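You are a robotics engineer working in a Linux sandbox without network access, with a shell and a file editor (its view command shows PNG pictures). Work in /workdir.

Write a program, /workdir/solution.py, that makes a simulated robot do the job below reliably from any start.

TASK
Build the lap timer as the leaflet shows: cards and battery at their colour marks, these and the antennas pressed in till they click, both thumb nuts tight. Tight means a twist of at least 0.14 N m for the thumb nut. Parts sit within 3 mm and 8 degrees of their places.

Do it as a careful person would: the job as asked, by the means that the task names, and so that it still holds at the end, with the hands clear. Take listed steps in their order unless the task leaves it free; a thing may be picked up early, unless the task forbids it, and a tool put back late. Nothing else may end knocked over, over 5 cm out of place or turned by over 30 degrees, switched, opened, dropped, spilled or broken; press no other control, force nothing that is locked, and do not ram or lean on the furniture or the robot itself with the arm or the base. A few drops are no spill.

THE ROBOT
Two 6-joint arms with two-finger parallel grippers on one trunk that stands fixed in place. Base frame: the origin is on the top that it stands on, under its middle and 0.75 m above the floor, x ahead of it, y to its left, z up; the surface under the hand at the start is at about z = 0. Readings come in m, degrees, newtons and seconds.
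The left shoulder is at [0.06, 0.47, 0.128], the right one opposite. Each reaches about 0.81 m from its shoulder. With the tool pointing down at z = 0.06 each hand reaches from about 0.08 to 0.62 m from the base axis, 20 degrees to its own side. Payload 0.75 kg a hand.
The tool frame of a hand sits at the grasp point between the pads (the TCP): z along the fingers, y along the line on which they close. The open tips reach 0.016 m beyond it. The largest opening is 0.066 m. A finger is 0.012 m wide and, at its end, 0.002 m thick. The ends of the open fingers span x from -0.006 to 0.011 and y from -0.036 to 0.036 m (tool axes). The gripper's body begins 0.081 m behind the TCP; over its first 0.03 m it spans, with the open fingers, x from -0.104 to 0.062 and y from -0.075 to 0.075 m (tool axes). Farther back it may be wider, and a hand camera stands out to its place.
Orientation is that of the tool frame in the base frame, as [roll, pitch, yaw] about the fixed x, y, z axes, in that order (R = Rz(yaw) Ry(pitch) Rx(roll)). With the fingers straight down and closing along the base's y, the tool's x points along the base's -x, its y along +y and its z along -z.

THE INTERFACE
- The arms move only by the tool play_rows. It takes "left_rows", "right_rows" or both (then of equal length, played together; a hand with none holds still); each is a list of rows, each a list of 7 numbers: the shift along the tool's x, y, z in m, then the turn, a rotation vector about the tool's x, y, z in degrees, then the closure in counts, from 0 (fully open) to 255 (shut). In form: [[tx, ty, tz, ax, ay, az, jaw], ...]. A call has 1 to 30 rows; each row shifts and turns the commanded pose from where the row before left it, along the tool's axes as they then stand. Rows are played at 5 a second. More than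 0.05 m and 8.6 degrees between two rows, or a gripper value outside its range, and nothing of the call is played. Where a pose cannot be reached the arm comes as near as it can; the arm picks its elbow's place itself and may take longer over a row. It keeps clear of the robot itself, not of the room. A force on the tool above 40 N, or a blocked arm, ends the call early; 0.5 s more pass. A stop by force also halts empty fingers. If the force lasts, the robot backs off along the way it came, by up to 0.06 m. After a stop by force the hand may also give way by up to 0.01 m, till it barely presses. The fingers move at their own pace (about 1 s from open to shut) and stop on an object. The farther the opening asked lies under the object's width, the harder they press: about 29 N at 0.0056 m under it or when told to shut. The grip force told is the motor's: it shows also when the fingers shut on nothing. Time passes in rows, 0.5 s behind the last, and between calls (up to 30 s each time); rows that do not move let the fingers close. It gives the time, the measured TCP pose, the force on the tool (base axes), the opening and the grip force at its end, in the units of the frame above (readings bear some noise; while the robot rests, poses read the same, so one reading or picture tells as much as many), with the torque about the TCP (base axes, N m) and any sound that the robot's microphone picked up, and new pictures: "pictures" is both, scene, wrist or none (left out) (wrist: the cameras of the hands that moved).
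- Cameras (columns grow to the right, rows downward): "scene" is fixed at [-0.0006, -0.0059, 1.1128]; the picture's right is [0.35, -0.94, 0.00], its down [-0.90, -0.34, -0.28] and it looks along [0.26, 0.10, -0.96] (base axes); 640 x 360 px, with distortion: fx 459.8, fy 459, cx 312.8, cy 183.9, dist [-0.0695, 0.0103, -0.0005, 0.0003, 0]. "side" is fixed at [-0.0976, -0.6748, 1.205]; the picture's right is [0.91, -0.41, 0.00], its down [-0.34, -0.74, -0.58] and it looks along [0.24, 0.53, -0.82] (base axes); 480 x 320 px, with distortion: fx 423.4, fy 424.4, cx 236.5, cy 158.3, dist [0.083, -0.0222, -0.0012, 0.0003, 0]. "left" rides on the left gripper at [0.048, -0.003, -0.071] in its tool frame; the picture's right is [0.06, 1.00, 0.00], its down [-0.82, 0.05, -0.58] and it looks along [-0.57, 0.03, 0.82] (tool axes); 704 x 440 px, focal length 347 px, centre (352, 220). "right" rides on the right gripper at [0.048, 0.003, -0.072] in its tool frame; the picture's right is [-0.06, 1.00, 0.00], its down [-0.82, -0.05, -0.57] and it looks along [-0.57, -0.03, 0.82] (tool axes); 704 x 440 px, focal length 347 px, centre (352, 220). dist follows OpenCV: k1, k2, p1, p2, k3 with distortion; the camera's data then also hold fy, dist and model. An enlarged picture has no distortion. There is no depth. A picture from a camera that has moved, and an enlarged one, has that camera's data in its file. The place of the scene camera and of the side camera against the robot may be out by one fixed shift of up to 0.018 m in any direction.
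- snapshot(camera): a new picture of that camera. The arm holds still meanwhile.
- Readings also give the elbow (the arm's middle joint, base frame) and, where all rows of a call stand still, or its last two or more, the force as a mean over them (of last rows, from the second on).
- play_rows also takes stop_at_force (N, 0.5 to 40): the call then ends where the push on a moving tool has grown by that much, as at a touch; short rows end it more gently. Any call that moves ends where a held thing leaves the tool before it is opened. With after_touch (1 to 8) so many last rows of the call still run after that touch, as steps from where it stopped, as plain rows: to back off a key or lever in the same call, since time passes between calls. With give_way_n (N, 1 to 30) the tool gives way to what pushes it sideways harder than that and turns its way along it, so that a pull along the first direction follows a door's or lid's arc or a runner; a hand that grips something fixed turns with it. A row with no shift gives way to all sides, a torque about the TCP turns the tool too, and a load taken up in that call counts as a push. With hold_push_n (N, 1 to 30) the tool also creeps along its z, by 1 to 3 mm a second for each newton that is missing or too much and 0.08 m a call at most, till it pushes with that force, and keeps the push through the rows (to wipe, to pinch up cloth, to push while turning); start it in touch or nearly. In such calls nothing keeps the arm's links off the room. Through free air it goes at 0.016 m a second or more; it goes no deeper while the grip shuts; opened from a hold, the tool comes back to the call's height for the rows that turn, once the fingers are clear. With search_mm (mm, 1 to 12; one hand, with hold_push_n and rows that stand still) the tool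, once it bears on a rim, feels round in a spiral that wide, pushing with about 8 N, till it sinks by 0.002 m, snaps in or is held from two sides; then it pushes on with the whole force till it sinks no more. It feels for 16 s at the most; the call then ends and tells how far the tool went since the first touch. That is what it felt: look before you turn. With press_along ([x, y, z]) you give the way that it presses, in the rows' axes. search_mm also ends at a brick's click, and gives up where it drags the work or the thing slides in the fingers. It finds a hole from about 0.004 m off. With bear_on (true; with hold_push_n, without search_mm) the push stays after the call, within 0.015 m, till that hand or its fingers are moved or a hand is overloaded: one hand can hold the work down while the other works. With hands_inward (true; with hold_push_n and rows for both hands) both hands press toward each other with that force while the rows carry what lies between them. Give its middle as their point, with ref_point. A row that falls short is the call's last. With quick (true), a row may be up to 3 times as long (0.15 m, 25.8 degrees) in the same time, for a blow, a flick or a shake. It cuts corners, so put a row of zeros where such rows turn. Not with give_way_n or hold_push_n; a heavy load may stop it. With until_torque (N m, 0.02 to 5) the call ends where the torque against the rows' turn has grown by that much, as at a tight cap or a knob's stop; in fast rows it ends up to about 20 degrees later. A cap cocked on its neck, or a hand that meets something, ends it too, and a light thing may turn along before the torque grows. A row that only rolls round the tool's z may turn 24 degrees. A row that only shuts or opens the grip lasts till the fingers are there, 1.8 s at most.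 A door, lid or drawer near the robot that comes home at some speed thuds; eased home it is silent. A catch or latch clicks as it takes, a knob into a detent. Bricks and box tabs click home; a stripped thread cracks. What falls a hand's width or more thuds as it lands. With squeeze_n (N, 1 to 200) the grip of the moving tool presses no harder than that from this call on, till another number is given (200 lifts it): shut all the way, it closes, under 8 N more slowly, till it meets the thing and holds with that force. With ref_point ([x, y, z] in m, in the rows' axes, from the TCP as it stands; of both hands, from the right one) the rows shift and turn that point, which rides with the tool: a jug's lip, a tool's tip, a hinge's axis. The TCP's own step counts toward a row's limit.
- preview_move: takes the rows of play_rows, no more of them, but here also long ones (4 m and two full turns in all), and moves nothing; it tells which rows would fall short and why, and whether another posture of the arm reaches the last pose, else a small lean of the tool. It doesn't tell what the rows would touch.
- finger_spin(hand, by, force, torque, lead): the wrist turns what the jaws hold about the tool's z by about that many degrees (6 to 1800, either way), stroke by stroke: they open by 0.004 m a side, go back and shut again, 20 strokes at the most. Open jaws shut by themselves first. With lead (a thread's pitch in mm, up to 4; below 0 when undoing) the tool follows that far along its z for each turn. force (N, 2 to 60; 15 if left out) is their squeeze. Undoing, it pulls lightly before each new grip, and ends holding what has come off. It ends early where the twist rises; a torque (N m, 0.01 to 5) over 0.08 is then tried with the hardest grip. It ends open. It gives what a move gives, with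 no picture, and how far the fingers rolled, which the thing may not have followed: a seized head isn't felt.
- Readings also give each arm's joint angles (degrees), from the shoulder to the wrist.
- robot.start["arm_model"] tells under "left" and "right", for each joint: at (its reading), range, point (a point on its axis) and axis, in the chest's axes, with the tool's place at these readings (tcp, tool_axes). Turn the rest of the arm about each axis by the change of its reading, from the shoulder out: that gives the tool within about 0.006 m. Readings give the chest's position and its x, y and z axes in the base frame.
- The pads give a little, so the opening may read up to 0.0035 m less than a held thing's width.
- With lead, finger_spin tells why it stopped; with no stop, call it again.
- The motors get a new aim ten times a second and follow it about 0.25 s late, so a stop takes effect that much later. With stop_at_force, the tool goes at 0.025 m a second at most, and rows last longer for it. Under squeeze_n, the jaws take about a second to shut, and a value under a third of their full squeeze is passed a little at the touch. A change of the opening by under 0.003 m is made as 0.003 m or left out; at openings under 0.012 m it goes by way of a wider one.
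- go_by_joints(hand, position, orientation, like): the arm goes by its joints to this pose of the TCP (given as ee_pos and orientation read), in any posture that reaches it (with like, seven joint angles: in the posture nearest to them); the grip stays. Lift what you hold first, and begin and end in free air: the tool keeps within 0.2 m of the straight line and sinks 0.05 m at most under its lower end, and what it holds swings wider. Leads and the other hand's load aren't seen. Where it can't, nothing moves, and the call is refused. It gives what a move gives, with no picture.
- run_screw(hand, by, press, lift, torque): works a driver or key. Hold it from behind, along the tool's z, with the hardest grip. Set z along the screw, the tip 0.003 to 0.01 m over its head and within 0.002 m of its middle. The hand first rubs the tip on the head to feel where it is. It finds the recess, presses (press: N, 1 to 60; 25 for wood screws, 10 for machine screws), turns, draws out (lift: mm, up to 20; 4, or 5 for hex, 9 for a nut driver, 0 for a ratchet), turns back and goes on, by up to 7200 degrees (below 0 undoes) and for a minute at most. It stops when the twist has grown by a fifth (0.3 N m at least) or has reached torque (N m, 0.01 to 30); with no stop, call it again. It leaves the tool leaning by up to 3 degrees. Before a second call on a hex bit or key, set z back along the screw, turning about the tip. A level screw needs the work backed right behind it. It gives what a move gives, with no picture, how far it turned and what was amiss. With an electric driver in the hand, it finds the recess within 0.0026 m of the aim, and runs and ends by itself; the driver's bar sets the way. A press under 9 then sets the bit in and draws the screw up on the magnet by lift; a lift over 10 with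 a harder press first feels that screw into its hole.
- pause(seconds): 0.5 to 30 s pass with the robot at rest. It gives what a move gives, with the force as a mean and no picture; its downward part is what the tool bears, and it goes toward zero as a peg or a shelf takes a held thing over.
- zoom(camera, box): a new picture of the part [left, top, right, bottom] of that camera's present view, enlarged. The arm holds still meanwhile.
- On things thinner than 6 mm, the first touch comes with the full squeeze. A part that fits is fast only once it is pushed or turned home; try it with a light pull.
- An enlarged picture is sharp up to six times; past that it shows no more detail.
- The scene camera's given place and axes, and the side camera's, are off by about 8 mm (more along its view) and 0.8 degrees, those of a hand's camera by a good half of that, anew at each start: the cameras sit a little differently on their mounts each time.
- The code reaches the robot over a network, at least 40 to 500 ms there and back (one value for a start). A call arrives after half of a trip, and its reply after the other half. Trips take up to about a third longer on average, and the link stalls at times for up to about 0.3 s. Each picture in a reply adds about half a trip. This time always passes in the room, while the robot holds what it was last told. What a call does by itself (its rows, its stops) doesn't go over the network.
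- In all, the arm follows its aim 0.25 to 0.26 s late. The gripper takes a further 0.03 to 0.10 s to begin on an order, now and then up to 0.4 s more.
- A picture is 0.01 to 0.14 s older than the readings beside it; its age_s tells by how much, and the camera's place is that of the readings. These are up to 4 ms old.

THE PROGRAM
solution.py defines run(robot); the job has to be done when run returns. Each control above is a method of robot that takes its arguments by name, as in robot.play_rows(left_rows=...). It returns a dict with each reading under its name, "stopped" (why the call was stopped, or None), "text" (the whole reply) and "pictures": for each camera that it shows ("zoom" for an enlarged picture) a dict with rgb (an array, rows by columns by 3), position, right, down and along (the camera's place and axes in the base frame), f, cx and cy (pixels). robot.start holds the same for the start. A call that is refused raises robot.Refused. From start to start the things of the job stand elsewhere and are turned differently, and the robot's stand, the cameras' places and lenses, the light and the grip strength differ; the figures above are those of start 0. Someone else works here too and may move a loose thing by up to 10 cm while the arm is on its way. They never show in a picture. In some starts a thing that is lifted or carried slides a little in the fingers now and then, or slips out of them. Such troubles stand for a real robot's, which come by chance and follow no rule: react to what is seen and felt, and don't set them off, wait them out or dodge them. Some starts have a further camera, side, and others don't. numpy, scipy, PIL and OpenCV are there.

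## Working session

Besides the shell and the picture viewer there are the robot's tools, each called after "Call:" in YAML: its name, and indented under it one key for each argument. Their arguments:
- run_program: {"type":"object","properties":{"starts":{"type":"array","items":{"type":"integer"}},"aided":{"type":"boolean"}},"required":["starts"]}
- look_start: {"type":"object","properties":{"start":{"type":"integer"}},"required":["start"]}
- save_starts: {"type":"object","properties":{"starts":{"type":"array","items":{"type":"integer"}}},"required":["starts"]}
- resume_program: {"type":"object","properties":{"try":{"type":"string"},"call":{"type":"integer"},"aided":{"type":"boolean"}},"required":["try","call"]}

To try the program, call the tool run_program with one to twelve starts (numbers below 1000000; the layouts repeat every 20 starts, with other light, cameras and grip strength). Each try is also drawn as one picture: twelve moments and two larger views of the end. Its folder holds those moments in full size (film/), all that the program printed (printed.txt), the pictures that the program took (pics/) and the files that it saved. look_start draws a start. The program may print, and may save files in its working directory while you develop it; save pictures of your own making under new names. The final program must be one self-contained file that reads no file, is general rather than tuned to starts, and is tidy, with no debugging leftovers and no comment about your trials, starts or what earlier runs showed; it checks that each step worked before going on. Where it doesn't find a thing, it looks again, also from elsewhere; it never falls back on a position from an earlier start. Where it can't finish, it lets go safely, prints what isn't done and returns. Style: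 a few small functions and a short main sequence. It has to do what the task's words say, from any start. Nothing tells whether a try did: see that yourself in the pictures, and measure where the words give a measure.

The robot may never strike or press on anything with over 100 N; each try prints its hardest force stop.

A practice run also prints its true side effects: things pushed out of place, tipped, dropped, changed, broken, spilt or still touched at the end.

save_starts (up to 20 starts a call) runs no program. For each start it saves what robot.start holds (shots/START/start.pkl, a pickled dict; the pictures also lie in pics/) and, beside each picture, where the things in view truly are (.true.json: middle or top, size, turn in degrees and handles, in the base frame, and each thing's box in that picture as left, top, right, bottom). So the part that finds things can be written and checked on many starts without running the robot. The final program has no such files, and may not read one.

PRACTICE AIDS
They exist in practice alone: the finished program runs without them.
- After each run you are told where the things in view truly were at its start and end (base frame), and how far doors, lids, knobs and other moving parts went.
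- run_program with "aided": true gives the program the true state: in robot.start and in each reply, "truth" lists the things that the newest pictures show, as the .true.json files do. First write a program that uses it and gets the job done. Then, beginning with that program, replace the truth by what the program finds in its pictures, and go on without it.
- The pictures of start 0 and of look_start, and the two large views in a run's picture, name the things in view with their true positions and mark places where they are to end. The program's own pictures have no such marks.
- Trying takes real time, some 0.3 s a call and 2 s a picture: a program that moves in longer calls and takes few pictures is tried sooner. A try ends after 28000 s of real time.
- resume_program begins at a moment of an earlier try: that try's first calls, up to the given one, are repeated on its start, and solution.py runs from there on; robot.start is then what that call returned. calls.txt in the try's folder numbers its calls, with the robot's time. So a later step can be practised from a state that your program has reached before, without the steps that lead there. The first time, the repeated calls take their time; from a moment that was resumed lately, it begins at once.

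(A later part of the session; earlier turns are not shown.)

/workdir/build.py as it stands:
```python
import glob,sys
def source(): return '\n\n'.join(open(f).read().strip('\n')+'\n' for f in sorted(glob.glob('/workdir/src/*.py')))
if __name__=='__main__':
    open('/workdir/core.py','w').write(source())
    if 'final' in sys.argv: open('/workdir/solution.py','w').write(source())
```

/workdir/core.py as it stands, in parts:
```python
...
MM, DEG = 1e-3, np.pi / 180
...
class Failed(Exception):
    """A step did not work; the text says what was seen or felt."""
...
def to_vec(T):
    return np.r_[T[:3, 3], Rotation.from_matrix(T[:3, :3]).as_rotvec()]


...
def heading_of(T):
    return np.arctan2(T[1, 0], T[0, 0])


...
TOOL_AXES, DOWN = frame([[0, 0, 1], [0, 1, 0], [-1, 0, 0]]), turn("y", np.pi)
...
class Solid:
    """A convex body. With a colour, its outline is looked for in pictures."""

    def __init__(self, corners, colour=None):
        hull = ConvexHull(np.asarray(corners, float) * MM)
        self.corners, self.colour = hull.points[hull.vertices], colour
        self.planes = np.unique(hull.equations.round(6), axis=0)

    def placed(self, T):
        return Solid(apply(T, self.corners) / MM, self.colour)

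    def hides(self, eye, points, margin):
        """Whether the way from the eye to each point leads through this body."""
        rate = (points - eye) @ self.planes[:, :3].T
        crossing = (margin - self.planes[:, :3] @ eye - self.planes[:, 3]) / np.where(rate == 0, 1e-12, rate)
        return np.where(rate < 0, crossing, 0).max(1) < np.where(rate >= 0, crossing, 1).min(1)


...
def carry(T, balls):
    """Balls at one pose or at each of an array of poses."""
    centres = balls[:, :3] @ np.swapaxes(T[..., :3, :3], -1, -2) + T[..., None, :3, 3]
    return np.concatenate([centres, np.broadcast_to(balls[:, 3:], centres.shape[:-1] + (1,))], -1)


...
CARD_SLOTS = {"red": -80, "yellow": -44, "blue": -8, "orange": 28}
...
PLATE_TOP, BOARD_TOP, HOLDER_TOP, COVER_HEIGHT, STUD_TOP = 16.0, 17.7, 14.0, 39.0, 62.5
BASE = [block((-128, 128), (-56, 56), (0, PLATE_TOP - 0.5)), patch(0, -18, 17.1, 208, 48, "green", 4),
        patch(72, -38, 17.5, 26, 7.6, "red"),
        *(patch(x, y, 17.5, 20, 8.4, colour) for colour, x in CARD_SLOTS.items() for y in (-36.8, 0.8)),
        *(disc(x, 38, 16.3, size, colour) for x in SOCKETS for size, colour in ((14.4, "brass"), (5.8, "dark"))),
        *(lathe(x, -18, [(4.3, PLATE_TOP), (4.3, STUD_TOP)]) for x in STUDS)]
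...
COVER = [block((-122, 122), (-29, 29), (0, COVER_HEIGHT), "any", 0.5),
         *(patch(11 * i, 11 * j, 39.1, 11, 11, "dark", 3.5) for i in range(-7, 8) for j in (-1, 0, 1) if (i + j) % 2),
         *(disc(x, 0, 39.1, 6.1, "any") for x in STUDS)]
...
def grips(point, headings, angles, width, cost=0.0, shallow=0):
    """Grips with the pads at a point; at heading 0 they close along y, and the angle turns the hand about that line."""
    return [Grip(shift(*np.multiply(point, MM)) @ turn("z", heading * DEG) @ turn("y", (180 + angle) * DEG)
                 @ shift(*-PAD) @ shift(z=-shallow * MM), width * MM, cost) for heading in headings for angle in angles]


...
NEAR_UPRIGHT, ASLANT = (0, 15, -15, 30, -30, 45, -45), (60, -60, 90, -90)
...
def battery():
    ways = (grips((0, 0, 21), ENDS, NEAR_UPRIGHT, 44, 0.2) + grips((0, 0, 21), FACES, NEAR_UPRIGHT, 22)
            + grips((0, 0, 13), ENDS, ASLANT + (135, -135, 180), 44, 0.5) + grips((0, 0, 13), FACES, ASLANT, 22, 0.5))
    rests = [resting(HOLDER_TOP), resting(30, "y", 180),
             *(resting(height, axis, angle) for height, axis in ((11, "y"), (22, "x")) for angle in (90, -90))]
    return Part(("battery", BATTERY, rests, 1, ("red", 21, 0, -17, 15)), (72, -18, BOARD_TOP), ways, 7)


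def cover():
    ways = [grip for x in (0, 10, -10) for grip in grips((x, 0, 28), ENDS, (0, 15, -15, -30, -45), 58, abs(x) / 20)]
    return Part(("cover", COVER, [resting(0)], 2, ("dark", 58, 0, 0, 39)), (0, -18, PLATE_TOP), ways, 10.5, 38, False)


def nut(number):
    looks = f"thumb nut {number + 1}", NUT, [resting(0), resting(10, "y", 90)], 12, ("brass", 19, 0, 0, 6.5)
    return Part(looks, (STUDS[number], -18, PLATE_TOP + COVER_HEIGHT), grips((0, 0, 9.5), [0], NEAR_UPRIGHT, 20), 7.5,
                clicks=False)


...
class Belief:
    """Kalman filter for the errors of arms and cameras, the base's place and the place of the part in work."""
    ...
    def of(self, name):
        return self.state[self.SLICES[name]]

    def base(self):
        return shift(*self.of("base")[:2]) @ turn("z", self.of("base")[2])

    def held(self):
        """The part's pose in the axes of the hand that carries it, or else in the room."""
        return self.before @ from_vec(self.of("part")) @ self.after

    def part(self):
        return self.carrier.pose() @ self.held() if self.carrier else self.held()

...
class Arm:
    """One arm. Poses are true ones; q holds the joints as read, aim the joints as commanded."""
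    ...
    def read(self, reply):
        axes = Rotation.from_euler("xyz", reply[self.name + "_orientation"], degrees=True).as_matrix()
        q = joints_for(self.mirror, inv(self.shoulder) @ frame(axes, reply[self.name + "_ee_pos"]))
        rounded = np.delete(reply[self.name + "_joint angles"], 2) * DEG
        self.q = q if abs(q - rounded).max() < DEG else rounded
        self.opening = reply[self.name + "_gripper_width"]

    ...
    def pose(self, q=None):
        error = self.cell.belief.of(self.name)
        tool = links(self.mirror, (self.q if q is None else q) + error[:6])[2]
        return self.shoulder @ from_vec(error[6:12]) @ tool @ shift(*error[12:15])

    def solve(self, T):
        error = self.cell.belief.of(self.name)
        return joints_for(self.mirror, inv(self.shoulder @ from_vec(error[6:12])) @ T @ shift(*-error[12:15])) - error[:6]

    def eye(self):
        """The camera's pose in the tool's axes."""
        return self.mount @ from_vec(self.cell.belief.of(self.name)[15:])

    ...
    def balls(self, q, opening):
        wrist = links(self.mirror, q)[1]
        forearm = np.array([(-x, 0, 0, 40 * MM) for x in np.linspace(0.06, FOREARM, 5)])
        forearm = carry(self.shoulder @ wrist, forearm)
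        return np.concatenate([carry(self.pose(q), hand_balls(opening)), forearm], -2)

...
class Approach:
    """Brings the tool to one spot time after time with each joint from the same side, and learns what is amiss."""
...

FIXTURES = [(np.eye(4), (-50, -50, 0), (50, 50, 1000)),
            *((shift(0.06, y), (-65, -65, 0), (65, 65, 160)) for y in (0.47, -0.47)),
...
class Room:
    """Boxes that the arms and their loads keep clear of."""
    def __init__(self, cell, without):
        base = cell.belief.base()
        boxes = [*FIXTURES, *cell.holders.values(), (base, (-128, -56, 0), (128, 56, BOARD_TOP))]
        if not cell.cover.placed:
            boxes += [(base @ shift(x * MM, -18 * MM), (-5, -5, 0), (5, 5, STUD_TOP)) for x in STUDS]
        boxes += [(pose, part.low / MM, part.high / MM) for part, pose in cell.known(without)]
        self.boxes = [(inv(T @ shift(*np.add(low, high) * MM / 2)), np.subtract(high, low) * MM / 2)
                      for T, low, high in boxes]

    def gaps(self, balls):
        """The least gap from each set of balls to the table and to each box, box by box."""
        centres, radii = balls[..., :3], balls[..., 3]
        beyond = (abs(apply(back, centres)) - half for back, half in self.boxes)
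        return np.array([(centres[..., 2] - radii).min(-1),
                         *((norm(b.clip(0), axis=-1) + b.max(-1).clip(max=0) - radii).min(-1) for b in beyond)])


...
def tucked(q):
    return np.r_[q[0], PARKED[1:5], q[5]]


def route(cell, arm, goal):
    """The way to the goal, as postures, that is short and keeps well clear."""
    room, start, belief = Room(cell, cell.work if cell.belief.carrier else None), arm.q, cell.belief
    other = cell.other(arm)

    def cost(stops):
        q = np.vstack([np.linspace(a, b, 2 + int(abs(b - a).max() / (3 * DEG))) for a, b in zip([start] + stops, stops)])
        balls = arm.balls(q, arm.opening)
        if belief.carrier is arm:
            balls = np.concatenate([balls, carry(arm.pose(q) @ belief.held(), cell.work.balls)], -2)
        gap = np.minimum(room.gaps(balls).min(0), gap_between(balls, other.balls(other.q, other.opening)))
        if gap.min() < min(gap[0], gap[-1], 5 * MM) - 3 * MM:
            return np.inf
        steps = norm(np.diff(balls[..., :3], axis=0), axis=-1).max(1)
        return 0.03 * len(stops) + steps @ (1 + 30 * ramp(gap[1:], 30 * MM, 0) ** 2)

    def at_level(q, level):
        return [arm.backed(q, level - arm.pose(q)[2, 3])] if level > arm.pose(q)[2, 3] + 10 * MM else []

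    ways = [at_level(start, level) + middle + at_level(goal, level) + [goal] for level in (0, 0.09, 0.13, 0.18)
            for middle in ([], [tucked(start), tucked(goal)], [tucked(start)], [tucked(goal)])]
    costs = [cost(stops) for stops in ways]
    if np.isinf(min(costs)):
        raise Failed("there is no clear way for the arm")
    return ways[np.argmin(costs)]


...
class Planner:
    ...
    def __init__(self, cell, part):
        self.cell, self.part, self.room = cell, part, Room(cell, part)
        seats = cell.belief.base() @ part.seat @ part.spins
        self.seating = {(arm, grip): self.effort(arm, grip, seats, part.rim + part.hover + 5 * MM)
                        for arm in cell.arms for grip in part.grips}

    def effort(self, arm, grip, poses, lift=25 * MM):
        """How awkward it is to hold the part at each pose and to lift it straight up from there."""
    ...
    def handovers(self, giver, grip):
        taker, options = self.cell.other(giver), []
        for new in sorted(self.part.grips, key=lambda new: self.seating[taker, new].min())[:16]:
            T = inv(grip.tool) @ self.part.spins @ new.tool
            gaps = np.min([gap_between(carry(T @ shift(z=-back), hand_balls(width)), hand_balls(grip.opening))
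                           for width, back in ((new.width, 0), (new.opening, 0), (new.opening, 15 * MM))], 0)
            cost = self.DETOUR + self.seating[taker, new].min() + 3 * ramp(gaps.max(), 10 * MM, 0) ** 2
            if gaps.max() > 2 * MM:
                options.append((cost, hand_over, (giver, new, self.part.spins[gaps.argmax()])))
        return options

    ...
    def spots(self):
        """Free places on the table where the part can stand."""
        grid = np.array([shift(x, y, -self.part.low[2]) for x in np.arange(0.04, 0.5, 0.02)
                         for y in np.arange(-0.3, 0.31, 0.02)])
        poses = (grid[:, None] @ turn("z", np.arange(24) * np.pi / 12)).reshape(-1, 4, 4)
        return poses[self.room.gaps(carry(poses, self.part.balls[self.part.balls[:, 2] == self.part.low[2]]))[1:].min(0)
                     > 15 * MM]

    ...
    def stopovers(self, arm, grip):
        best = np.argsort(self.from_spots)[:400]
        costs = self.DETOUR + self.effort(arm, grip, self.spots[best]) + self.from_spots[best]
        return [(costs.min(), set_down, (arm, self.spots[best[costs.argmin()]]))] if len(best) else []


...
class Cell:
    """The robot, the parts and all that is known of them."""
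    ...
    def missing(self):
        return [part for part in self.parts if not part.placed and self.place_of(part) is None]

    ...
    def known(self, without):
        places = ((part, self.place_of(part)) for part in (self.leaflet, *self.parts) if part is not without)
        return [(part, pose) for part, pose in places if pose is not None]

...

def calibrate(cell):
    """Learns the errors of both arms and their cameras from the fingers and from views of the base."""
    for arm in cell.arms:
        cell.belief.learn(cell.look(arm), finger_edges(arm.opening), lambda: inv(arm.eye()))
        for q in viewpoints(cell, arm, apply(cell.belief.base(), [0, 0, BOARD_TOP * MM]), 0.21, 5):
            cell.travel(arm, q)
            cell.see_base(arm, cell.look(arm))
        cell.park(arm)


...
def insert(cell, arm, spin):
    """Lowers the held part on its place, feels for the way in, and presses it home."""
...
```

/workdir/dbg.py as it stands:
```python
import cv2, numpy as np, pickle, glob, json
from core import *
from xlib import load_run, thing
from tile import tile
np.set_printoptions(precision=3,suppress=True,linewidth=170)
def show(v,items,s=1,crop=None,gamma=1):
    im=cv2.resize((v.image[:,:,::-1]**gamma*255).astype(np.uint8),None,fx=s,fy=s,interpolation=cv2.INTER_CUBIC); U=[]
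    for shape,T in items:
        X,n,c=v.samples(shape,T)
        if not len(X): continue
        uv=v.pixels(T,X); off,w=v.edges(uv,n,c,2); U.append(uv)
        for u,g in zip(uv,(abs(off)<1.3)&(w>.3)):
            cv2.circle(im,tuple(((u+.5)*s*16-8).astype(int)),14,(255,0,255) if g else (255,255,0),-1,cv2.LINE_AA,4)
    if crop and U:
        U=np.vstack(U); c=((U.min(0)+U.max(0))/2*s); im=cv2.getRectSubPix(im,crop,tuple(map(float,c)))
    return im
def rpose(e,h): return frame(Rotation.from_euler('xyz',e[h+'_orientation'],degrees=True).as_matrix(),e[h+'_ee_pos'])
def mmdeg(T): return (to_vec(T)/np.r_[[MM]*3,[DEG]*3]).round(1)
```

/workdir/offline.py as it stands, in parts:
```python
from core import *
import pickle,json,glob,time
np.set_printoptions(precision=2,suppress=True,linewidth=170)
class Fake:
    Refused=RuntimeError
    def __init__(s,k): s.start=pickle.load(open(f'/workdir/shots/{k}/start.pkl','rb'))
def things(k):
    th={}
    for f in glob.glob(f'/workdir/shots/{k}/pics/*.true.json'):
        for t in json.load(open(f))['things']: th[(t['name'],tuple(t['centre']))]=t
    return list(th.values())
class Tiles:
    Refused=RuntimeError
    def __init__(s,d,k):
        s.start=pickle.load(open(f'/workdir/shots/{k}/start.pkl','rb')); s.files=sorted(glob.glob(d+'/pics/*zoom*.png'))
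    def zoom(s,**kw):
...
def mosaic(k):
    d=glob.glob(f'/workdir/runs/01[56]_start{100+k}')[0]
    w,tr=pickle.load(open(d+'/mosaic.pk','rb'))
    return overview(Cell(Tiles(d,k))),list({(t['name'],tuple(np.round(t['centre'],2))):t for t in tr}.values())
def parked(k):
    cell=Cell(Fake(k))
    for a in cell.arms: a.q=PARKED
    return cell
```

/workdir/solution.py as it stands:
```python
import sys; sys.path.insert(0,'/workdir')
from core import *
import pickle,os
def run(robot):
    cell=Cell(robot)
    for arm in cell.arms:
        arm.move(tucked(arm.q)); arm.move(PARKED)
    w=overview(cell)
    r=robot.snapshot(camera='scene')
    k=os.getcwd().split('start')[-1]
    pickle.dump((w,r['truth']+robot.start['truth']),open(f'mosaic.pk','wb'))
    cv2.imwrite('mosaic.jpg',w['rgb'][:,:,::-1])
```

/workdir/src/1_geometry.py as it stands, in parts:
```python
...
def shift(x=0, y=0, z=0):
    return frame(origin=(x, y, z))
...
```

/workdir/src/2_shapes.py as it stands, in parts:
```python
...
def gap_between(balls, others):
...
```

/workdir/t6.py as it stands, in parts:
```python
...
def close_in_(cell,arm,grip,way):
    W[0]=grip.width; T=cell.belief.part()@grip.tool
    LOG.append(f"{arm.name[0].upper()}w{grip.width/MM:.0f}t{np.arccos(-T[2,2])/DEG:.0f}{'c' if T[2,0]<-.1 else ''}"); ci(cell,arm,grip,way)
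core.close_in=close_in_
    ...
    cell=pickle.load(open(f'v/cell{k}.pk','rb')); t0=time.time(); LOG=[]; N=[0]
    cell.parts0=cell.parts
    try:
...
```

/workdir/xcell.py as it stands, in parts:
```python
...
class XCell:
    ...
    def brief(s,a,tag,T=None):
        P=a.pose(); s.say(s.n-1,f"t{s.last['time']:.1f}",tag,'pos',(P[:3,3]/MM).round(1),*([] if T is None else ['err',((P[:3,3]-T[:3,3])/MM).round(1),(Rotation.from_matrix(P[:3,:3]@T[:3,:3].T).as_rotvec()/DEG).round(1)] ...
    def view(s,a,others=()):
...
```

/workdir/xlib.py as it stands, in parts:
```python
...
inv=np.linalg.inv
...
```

View /workdir/v/a.jpg

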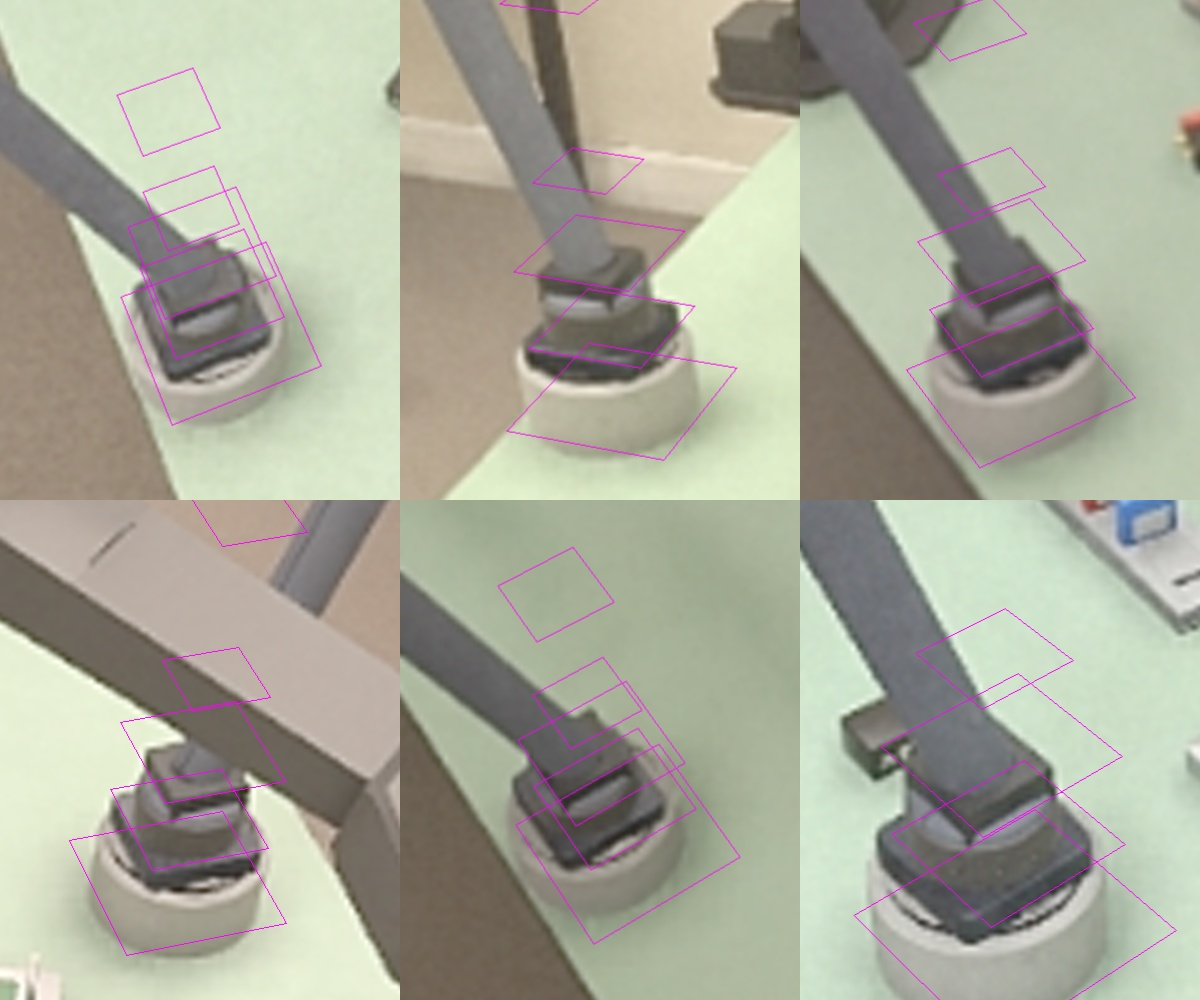

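```bash
cd /workdir && cat > ed.py <<'E'
def sub(p,a,b,n=1):
    import glob
    p=glob.glob(f'/workdir/src/{p}*')[0] if '/' not in p else p
    s=open(p).read(); assert s.count(a)>=1,(p,a); assert n==0 or s.count(a)==n,(p,a,s.count(a)); open(p,'w').write(s.replace(a,b))
def cut(p,a,b,new):
    import glob
    p=glob.glob(f'/workdir/src/{p}*')[0]; s=open(p).read(); i=s.index(a); j=s.index(b,i+1) if b else len(s); open(p,'w').write(s[:i]+new+s[j:])
E
python3 - <<'E'
from ed import *
sub('6','''FIXTURES = [(np.eye(4), (-50, -50, 0), (50, 50, 1000)),''','''TRUNK_FOOT = np.array([[0, 0, 28, 57]]) * MM
FIXTURES = [(np.eye(4), (-300, -27, 0), (27, 27, 1000)),''')
sub('6','''np.array([(centres[..., 2] - radii).min(-1),
''','''np.array([(centres[..., 2] - radii).min(-1), gap_between(balls, TRUNK_FOOT),
''')
sub('6','(-5, -5, 0), (5, 5, STUD_TOP)','(-3, -3, 0), (3, 3, STUD_TOP)')
sub('4','ASLANT + (135, -135, 180), 44','ASLANT + (75, -75, 105, -105, 120, -120, 180), 44')
sub('4','grips((0, 0, 9.5), [0], NEAR_UPRIGHT, 20)','grips((0, 0, 10), [0], NEAR_UPRIGHT, 20)')
sub('6','''seats = cell.belief.base() @ part.seat @ part.spins
        self.seating = {(arm, grip): self.effort(arm, grip, seats, part.rim + part.hover + 5 * MM)''','''seats = cell.belief.base() @ part.seat @ shift(z=3 * MM) @ part.spins
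        self.seating = {(arm, grip): self.effort(arm, grip, seats, part.rim + part.hover + 2 * MM)''')
E
python3 build.py; sed -i 's/np.arccos(-T\[2,2\])/np.arccos(min(1,-T[2,2]))/g; s/^    cell.parts0=cell.parts/    fresh=Cell(Fake(k))\n    for p,f in zip(cell.parts,fresh.parts): p.__dict__.update({n:x for n,x in f.__dict__.items() if n!="pose"})/' t6.py
export OMP_NUM_THREADS=1; python3 t6.py 5 13 18 8 > v/o1.txt 2>&1 & python3 t6.py 12 16 4 19 > v/o2.txt 2>&1; wait; cat v/o1.txt v/o2.txt
```

```text
5 18s 327 55 re:Lw34t0>t0g18 ye:Lw34t0>t0g18 bl:Lw34t0>t0g18 or:Lw34t0>t0g18 ba:Lw44t15cRw22t70>t0g4 co:Lw58t0>t0g16 th:Rw20t0>t0g1 th:Rw20t0>t0g1 an:Rw18t0>t0g19 an:Rw18t0>t0g19 an:Rw18t0>t0g19 an:Rw18t0>t0g18
13 16s 325 55 re:Lw34t0>t0g18 ye:Lw34t0>t0g18 bl:Lw34t0>t0g18 or:Lw34t0>t0g18 ba:Lw44t0Rw22t39c>t0g4 co:Lw58t0>t0g16 th:Rw20t0>t0g1 th:Rw20t15>t15g-0 an:Rw18t0>t0g28 an:Rw18t0>t0g19 an:Rw18t0>t0g18 an:Rw18t0>t0g18
18 17s 322 55 re:Lw34t0>t0g18 ye:Lw34t0>t0g18 bl:Lw34t0>t0g18 or:Lw34t15>t15g17 ba:Lw44t15Rw22t54c>t0g4 co:Lw58t15>t15g16 th:Rw20t0>t0g1 th:Rw20t0>t0g1 an:Rw18t0>t0g18 an:Rw18t0>t0g20 an:Rw18t0>t0g20 an:Rw18t0>t0g18
8 16s 316 55 re:Lw34t0>t0g18 ye:Lw34t15>t15g17 bl:Lw34t0>t0g18 or:Lw34t0>t0g18 ba:Lw44t0Rw22t39c>t0g4 co:Lw58t0>t0g16 th:Rw20t0>t0g1 th:Rw20t15>t15g-0 an:Rw18t0>t0g25 an:Rw18t0>t0g19 an:Rw18t0>t0g19 an:Rw18t15>t15g18
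12 21s 317 55 re:Rw34t30c>t30g17 ye:Lw9t30>t30g8 bl:Lw9t15c>t15g10 or:Lw9t15c>t15g10 ba:Rw44t45c>t45g18 co:Lw58t0>t0g16Rw58t0FAIL(there is no clear way for the arm) th:Rw20t0>t0g1 th:Rw20t15>t15g-0 an:Rw18t0>t0g28 an:Rw18t0>t0g19 an:Rw18t0>t0g19 an:Rw18t0>t0g19
16 16s 318 55 re:Lw34t15>t15g17 ye:Lw34t0>t0g18 bl:Lw34t0>t0g18 or:Lw34t0>t0g18 ba:Lw44t0Rw22t39c>t0g4 co:Lw58t0>t0g16 th:Rw20t0>t0g1 th:Rw20t0>t0g1 an:Rw18t0>t0g22 an:Rw18t0>t0g20 an:Rw18t0>t0g18 an:Rw18t0>t0g20
4 25s 351 55 re:Rw34t30>t30g17 ye:Lw9t30>t30g8 bl:Rw34t30>t30g14 or:Lw9t15>t15g9 ba:Lw44t0Rw22t39>t0g4 co:Lw58t30c>t30g9Rw58t0>t0g16 th:Rw20t0>t0g1 th:Rw20t0>t0g1 an:Rw18t0>t0g18 an:Rw18t0>t0g19 an:Rw18t0>t0g19 an:Rw18t0>t0g19
19 25s 346 55 re:Lw9t15>t15g2 ye:Lw9t15c>t15g10 bl:Lw9t15c>t15g10 or:Lw9t15c>t15g10 ba:Lw44t0Rw22t39>t0g4 co:Lw58t30c>t30g16Rw58t0>t0g16 th:Rw20t0>t0g1 th:Rw20t30>t30g-0 an:Rw18t0>t0g18 an:Rw18t0>t0g20 an:Rw18t0>t0g18 an:Rw18t0>t0g18
```

```bash
cd /workdir && cat > t8.py <<'E'
import sys; sys.argv=['','12']
import core
from core import *
rt=core.route
def route_(cell,arm,goal):
    try: return rt(cell,arm,goal)
    except Failed:
        print('start',arm.q/DEG,'goal',goal/DEG); room=Room(cell,cell.work)
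        for q in (arm.q,tucked(arm.q),(tucked(arm.q)+tucked(goal))/2,tucked(goal),goal):
            P=arm.pose(q)@cell.belief.held()
            print(P[:3,3],heading_of(P)/DEG,(room.gaps(np.vstack([arm.balls(q,.06),carry(P,cell.work.balls)]))/MM).round())
        raise
core.route=route_
exec(open('t6.py').read())
E
python3 t8.py
```

```text
start [ 82.71  29.38  73.78  -0.    76.84 127.71] goal [  66.47    2.78  108.43   -0.     68.79 -117.56]
[0.12 0.02 0.05] -45.00000000000004 [ 55.  18.  21. 278. 200. 493. 366. 126. 185.  98. 156. 333. 291. 209. 249.  43. 124. 108. 191.  92.  68.  47.  44.  60. 240. 297. 347. 305. 223. 262.]
[ 0.07 -0.34  0.25] -44.99999999995051 [252. 267. 207. 646.  92. 860. 200. 480. 542. 450. 511. 266. 270. 295. 281. 241. 340. 221. 387. 322. 301. 282. 264. 240. 254. 239. 221. 225. 258. 239.]
[ 0.09 -0.35  0.25] 69.51815781510075 [252. 279. 215. 638.  92. 852. 178. 435. 499. 405. 467. 299. 289. 274. 280. 234. 265. 202. 368. 253. 237. 226. 220. 212. 256. 241. 266. 254. 233. 242.]
[ 0.11 -0.35  0.25] -175.963684369848 [252. 343. 255. 714.  93. 923. 201. 488. 555. 455. 522. 247. 246. 252. 247. 254. 270. 254. 317. 263. 257. 257. 257. 253. 239. 239. 193. 190. 198. 192.]
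[ 0.2  -0.15  0.08] -175.96368436989692 [ 80. 100. 112. 478. 197. 688. 311. 227. 299. 193. 263. 227. 179.  97. 136.  62.  20.  20. 124.  32.  32.  32.  32.  32. 160. 212. 236. 188.  92. 140.]
12 21s 317 55 re:Rw34t30c>t30g17 ye:Lw9t30>t30g8 bl:Lw9t15c>t15g10 or:Lw9t15c>t15g10 ba:Rw44t45c>t45g18 co:Lw58t0>t0g16Rw58t0FAIL(there is no clear way for the arm) th:Rw20t0>t0g1 th:Rw20t15>t15g-0 an:Rw18t0>t0g28 an:Rw18t0>t0g19 an:Rw18t0>t0g19 an:Rw18t0>t0g19
```

```bash
cd /workdir && python3 - <<'E'
from ed import *
sub('6','''    ways = [at_level(start, level) + middle + at_level(goal, level) + [goal] for level in (0, 0.09, 0.13, 0.18)
            for middle in ([], [tucked(start), tucked(goal)], [tucked(start)], [tucked(goal)])]
''','''    in_the_open = [arm.solve(shift(0.25, -arm.mirror * y, 0.19) @ DOWN)[:5] for y in (0.05, 0.25)]
    middles = [[], [tucked(start)], [tucked(goal)], [tucked(start), tucked(goal)],
               *([np.r_[q, start[5]], np.r_[q, goal[5]]] for q in in_the_open)]
    ways = [at_level(start, level) + middle + at_level(goal, level) + [goal] for level in (0, 0.09, 0.13, 0.18)
            for middle in middles]
''')
sub('6','np.arange(0.04, 0.5, 0.02)','np.arange(0.14, 0.5, 0.02)')
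E
python3 build.py; python3 t6.py 12
cat > dev.py <<'E'
"""development shim: logging, overlays, checkpoints"""
import sys,os,pickle,time,traceback,json
sys.path.insert(0,'/workdir')
import core
from core import *
from dbg import show,mmdeg
class S: txt=None; n=0; k=0; t=0; truth={}; last=None; pics=True; cell=None
def say(*a): print(f'{S.n:4d}',*a,file=S.txt)
def r1(v): return ' '.join('%.1f'%x for x in np.ravel(v))
_call=Cell.call
def call(s,control,**kw):
    S.n+=1
    try: r=_call(s,control,**kw)
    except Failed as e: S.n-=1; say('REFUSED',control,str(e)[:300]); raise
    if 'time' in r: S.t=r['time']; S.last=r
    for t in r.get('truth',[]): S.truth.setdefault(t['name'],{})[S.n,len(S.truth.get(t['name'],{}))]=t
    d={k:v for k,v in r.items() if k!='pictures'}; d.update(call=control,kw=kw,n=S.n); pickle.dump(d,S.pk); S.pk.flush()
    if r.get('stopped') or r.get('heard'): say('  !',control,r.get('stopped') or '',r.get('heard') or '')
    return r
Cell.call=call
_learn=Belief.learn
def learn(s,view,shape,fn,name=None,*a,**kw):
    fits=[]; bf=view.best_fit
    def spy(*a): fits.append(bf(*a)); return fits[-1]
    view.best_fit=spy; g=fn(); ok=_learn(s,view,shape,fn,name,*a,**kw); del view.best_fit
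    T=fn(); f=min(fits,key=lambda f:norm(to_vec(inv(T)@f.pose)*[1,1,1,.02,.02,.02]))
    tag='base' if shape[0] is BASE[0] else 'fingers' if not isinstance(shape[0],Solid) else 'cover' if shape is COVER else 'part'
    say(f'   see {tag} {f.hits}/{f.count}',"" if ok else "BAD",'J%d'%(f is not fits[0]) if len(fits)>1 else '',r1(mmdeg(inv(g)@f.pose)),'| res',r1(mmdeg(inv(T)@f.pose)))
    if S.pics and view.image.shape[1]<1000: cv2.imwrite(f'd{S.n:04d}_{tag}.jpg',show(view,[(shape,f.pose)],1.5),[1,80])
    return ok
Belief.learn=learn
def wrap(name,describe=lambda *a:''):
    f=getattr(core,name)
    def g(*a,**k):
        say(f't{S.t:.0f}',name.upper(),describe(*a)); return f(*a,**k)
    setattr(core,name,g)
def gr(T): return f'tilt{np.arccos(min(1,-T[2,2]))/DEG:.0f}'
wrap('take',lambda c,a,g,p:f'{c.work.name} {a.name} w{g.width/MM:.0f} {gr(p@g.tool)} at {r1(p[:3,3]/MM)}')
for n in ('hand_over','set_down','insert','calibrate','tighten','recover'):
    if hasattr(core,n): wrap(n)
_survey=core.survey
def survey(cell):
    say(f't{S.t:.0f} SURVEY'); _survey(cell)
    say('  base',r1(cell.belief.of('base')/[MM,MM,DEG]),'|',' '.join(f"{p.name[:2]}{'' if P[2,2]>.9 else '_'}({P[0,3]/MM:.0f},{P[1,3]/MM:.0f})" for p,P in cell.known(None) if not p.placed),'missing',[p.name for p in cell.missing()])
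core.survey=survey
_over=core.overview
def overview(cell):
    v=_over(cell); cv2.imwrite(f'd{S.n:04d}_over.jpg',(v.image[:,:,::-1]*255).astype(np.uint8),[1,80]); return v
core.overview=overview
def where(cell):
    b=cell.belief; P=inv(b.base()@cell.work.seat)@b.part(); return r1(P[:3,3]/MM)+' tilt %.1f'%(np.arccos(min(1,P[2,2]))/DEG)
_land=Approach.land
def land(s,T):
    _land(s,T); say('   land',r1((s.arm.pose()-T)[:3,3]/MM))
Approach.land=land
_press=Approach.press
def press(s,T,point,force):
    _press(s,T,point,force); say('   press',force,where(s.arm.cell),'F',r1(S.last[s.arm.name+'_contact_force']))
Approach.press=press
_grip=Arm.grip
def grip(s,o,**k):
    _grip(s,o,**k)
    if not o: say('   shut %.1f'%(s.opening/MM))
Arm.grip=grip
_release=core.release
def release(cell,arm):
    P=_release(cell,arm); say('   released',where(cell)); return P
core.release=release
def checkpoint(cell,tag):
    r=cell.robot; cell.robot=None; pickle.dump((cell,S.n,S.t),open(f'ck_{tag}.pk','wb')); cell.robot=r; say(f't{S.t:.0f} CHECKPOINT',tag)
_fit=core.fit
def fit(cell,part):
    if not part.placed: checkpoint(cell,cell.parts.index(part))
    if cell.parts.index(part)>=S.stop: raise KeyboardInterrupt
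    _fit(cell,part)
core.fit=fit
_Failed=Failed.__init__
def finit(s,*a): _Failed(s,*a); say('FAILED',*[str(x)[:200] for x in a])
Failed.__init__=finit
def begin(stop=99,pics=True):
    S.txt=open('log.txt','w',buffering=1); S.pk=open('log.pk','wb'); S.stop=stop; S.pics=pics
def restore(robot,path):
    cell,S.n,S.t=pickle.load(open('/workdir/runs/'+path,'rb')); cell.robot=robot
    fresh=Cell.__new__(Cell); 
    for p,f in zip(cell.parts,[*map(card, CARD_SLOTS), battery(), cover(), *map(nut, range(2)), *map(antenna, range(4))]):
        p.__dict__.update({n:x for n,x in f.__dict__.items() if n not in('pose','placed')})
    say('resumed at',S.t,robot.start['time']); return cell
def guarded(f,*a):
    try: f(*a)
    except KeyboardInterrupt: say('STOP')
    except Exception: traceback.print_exc(file=S.txt); print(traceback.format_exc()[-600:])
    say(f't{S.t:.0f} END')
E
cat > solution.py <<'E'
import sys; sys.path.insert(0,'/workdir')
import dev,core
def run(robot):
    dev.begin(stop=7); dev.guarded(core.run,robot)
E
python3 - <<'E'
from ed import *
sub('A','''    calibrate(cell)
''','''    calibrate(cell)
    survey(cell)
''')
E
python3 build.py; python3 -c "import dev"
```

```text
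12 28s 340 55 re:Rw34t30c>t30g17 ye:Lw9t30>t30g8 bl:Lw9t15c>t15g10 or:Lw9t15c>t15g10 ba:Rw44t45c>t45g18 co:Lw58t0>t0g19Rw58t0>t0g16 th:Rw20t0>t0g1 th:Rw20t15>t15g-0 an:Rw18t0>t0g28 an:Rw18t0>t0g19 an:Rw18t0>t0g19 an:Rw18t0>t0g19
```

Call:
run_program:
  starts: [0,3]
  aided: true

```text
start 0: the program ran to its end; ended at 152 s after 94 calls; force stops 0; side effects: none; picture: runs/017_start0/film.png
truly, at the start (base frame, m): timer base middle [0.346, 0.02, 0.031], turned -90.0 degrees; timer cover middle [0.461, 0.395, 0.02], turned 115.0 degrees; receiver card middle [0.265, 0.308, 0.025], turned -159.0 degrees; receiver card middle [0.238, 0.379, 0.025], turned -159.0 degrees; receiver card middle [0.279, 0.273, 0.026], turned -159.0 degrees; receiver card middle [0.251, 0.344, 0.025], turned -159.0 degrees; timer battery middle [0.203, 0.129, 0.011], turned -56.0 degrees; thumb nut middle [0.401, -0.19, 0.007], turned 154.0 degrees; thumb nut middle [0.124, -0.289, 0.007], turned 78.0 degrees; antenna middle [0.342, -0.206, 0.043], turned 177.0 degrees; antenna middle [0.34, -0.253, 0.043], turned 177.0 degrees; antenna middle [0.337, -0.301, 0.043], turned 177.0 degrees; antenna middle [0.334, -0.349, 0.043], turned 177.0 degrees; antenna holder middle [0.338, -0.277, 0.007], turned -93.0 degrees; card holder middle [0.269, 0.306, 0.007], turned -69.0 degrees; leaflet middle [0.577, 0.006, 0.133], turned -86.0 degrees
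truly, at the end (base frame, m): timer base middle [0.346, 0.02, 0.031], turned -90.0 degrees; timer cover middle [0.461, 0.395, 0.02], turned 115.0 degrees; receiver card middle [0.327, 0.099, 0.029], turned -180.0 degrees; receiver card middle [0.236, 0.379, 0.025], turned -160.0 degrees; receiver card middle [0.277, 0.273, 0.026], turned -159.0 degrees; receiver card middle [0.25, 0.344, 0.025], turned -159.0 degrees; timer battery middle [0.203, 0.129, 0.011], turned -56.0 degrees; thumb nut middle [0.401, -0.19, 0.007], turned 154.0 degrees; thumb nut middle [0.124, -0.289, 0.007], turned 78.0 degrees; antenna middle [0.342, -0.206, 0.043], turned 177.0 degrees; antenna middle [0.34, -0.253, 0.043], turned 177.0 degrees; antenna middle [0.337, -0.301, 0.043], turned 177.0 degrees; antenna middle [0.334, -0.349, 0.043], turned 177.0 degrees; card holder middle [0.268, 0.306, 0.007], turned -69.0 degrees; leaflet middle [0.577, 0.006, 0.133], turned -86.0 degrees; antenna holder middle [0.338, -0.277, 0.007], turned -93.0 degrees
"/workdir/dev.py", line 75, in fit
    _fit(cell,part)
    ~~~~^^^^^^^^^^^
  File "/workdir/core.py", line 1284, in fit
    advance(cell, part)
    ~~~~~~~^^^^^^^^^^^^
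  File "/workdir/core.py", line 1278, in advance
    action(cell, *arguments)
    ~~~~~~^^^^^^^^^^^^^^^^^^
  File "/workdir/dev.py", line 35, in g
    say(f't{S.t:.0f}',name.upper(),describe(*a)); return f(*a,**k)
                                                         ~^^^^^^^^
  File "/workdir/core.py", line 1264, in insert
    raise Failed(f"the {part.name} is not in its place")
core.Failed: the red card is not in its place

start 3: the program ran to its end; ended at 339 s after 243 calls; force stops 0; side effects: lt cell is still touched; picture: runs/017_start3/film.png
truly, at the start (base frame, m): timer base middle [0.227, 0.052, 0.031], turned -23.0 degrees; timer cover middle [0.365, 0.319, 0.02], turned -96.0 degrees; receiver card middle [0.256, 0.305, 0.025], turned 179.0 degrees; receiver card middle [0.257, 0.381, 0.025], turned 179.0 degrees; receiver card middle [0.256, 0.268, 0.026], turned 180.0 degrees; receiver card middle [0.257, 0.344, 0.025], turned 180.0 degrees; timer battery middle [0.192, 0.219, 0.011], turned 57.0 degrees; thumb nut middle [0.265, -0.119, 0.007], turned 42.0 degrees; thumb nut middle [0.124, -0.131, 0.007], turned -134.0 degrees; antenna middle [0.378, -0.151, 0.043], turned 161.0 degrees; antenna middle [0.362, -0.197, 0.043], turned 161.0 degrees; antenna middle [0.346, -0.242, 0.043], turned 161.0 degrees; antenna middle [0.331, -0.287, 0.043], turned 161.0 degrees; antenna holder middle [0.354, -0.219, 0.007], turned -109.0 degrees; leaflet middle [0.547, 0.031, 0.133], turned -96.0 degrees; card holder middle [0.259, 0.302, 0.007], turned -90.0 degrees
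truly, at the end (base frame, m): timer base middle [0.227, 0.052, 0.031], turned -23.0 degrees; timer cover middle [0.365, 0.319, 0.02], turned -96.0 degrees; receiver card middle [0.146, 0.066, 0.029], turned -113.0 degrees; receiver card middle [0.18, 0.052, 0.03], turned -113.0 degrees; receiver card middle [0.213, 0.038, 0.03], turned -113.0 degrees; receiver card middle [0.245, 0.024, 0.029], turned -113.0 degrees; timer battery middle [0.217, -0.012, 0.211], turned -4.0 degrees; thumb nut middle [0.265, -0.119, 0.007], turned 42.0 degrees; thumb nut middle [0.124, -0.131, 0.007], turned -134.0 degrees; antenna middle [0.378, -0.151, 0.043], turned 161.0 degrees; antenna middle [0.362, -0.197, 0.043], turned 161.0 degrees; antenna middle [0.346, -0.242, 0.043], turned 161.0 degrees; antenna middle [0.331, -0.287, 0.043], turned 161.0 degrees; antenna holder middle [0.354, -0.219, 0.007], turned -109.0 degrees; leaflet middle [0.547, 0.031, 0.133], turned -96.0 degrees; card holder middle [0.251, 0.305, 0.007], turned -90.0 degrees
n land
    arm.go(self.aim(T))
    ~~~~~~^^^^^^^^^^^^^
  File "/workdir/core.py", line 679, in go
    reply = self.cell.call("go_by_joints", hand=self.name, position=T[:3, 3].tolist(),
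                           orientation=Rotation.from_matrix(T[:3, :3]).as_euler("xyz", degrees=True).tolist(),
                           like=np.insert(aim / DEG, 2, 0).tolist())
  File "/workdir/dev.py", line 13, in call
    try: r=_call(s,control,**kw)
           ~~~~~^^^^^^^^^^^^^^^^
  File "/workdir/core.py", line 938, in call
    raise Failed(str(refusal))
core.Failed: it found no way there; nothing moved
```

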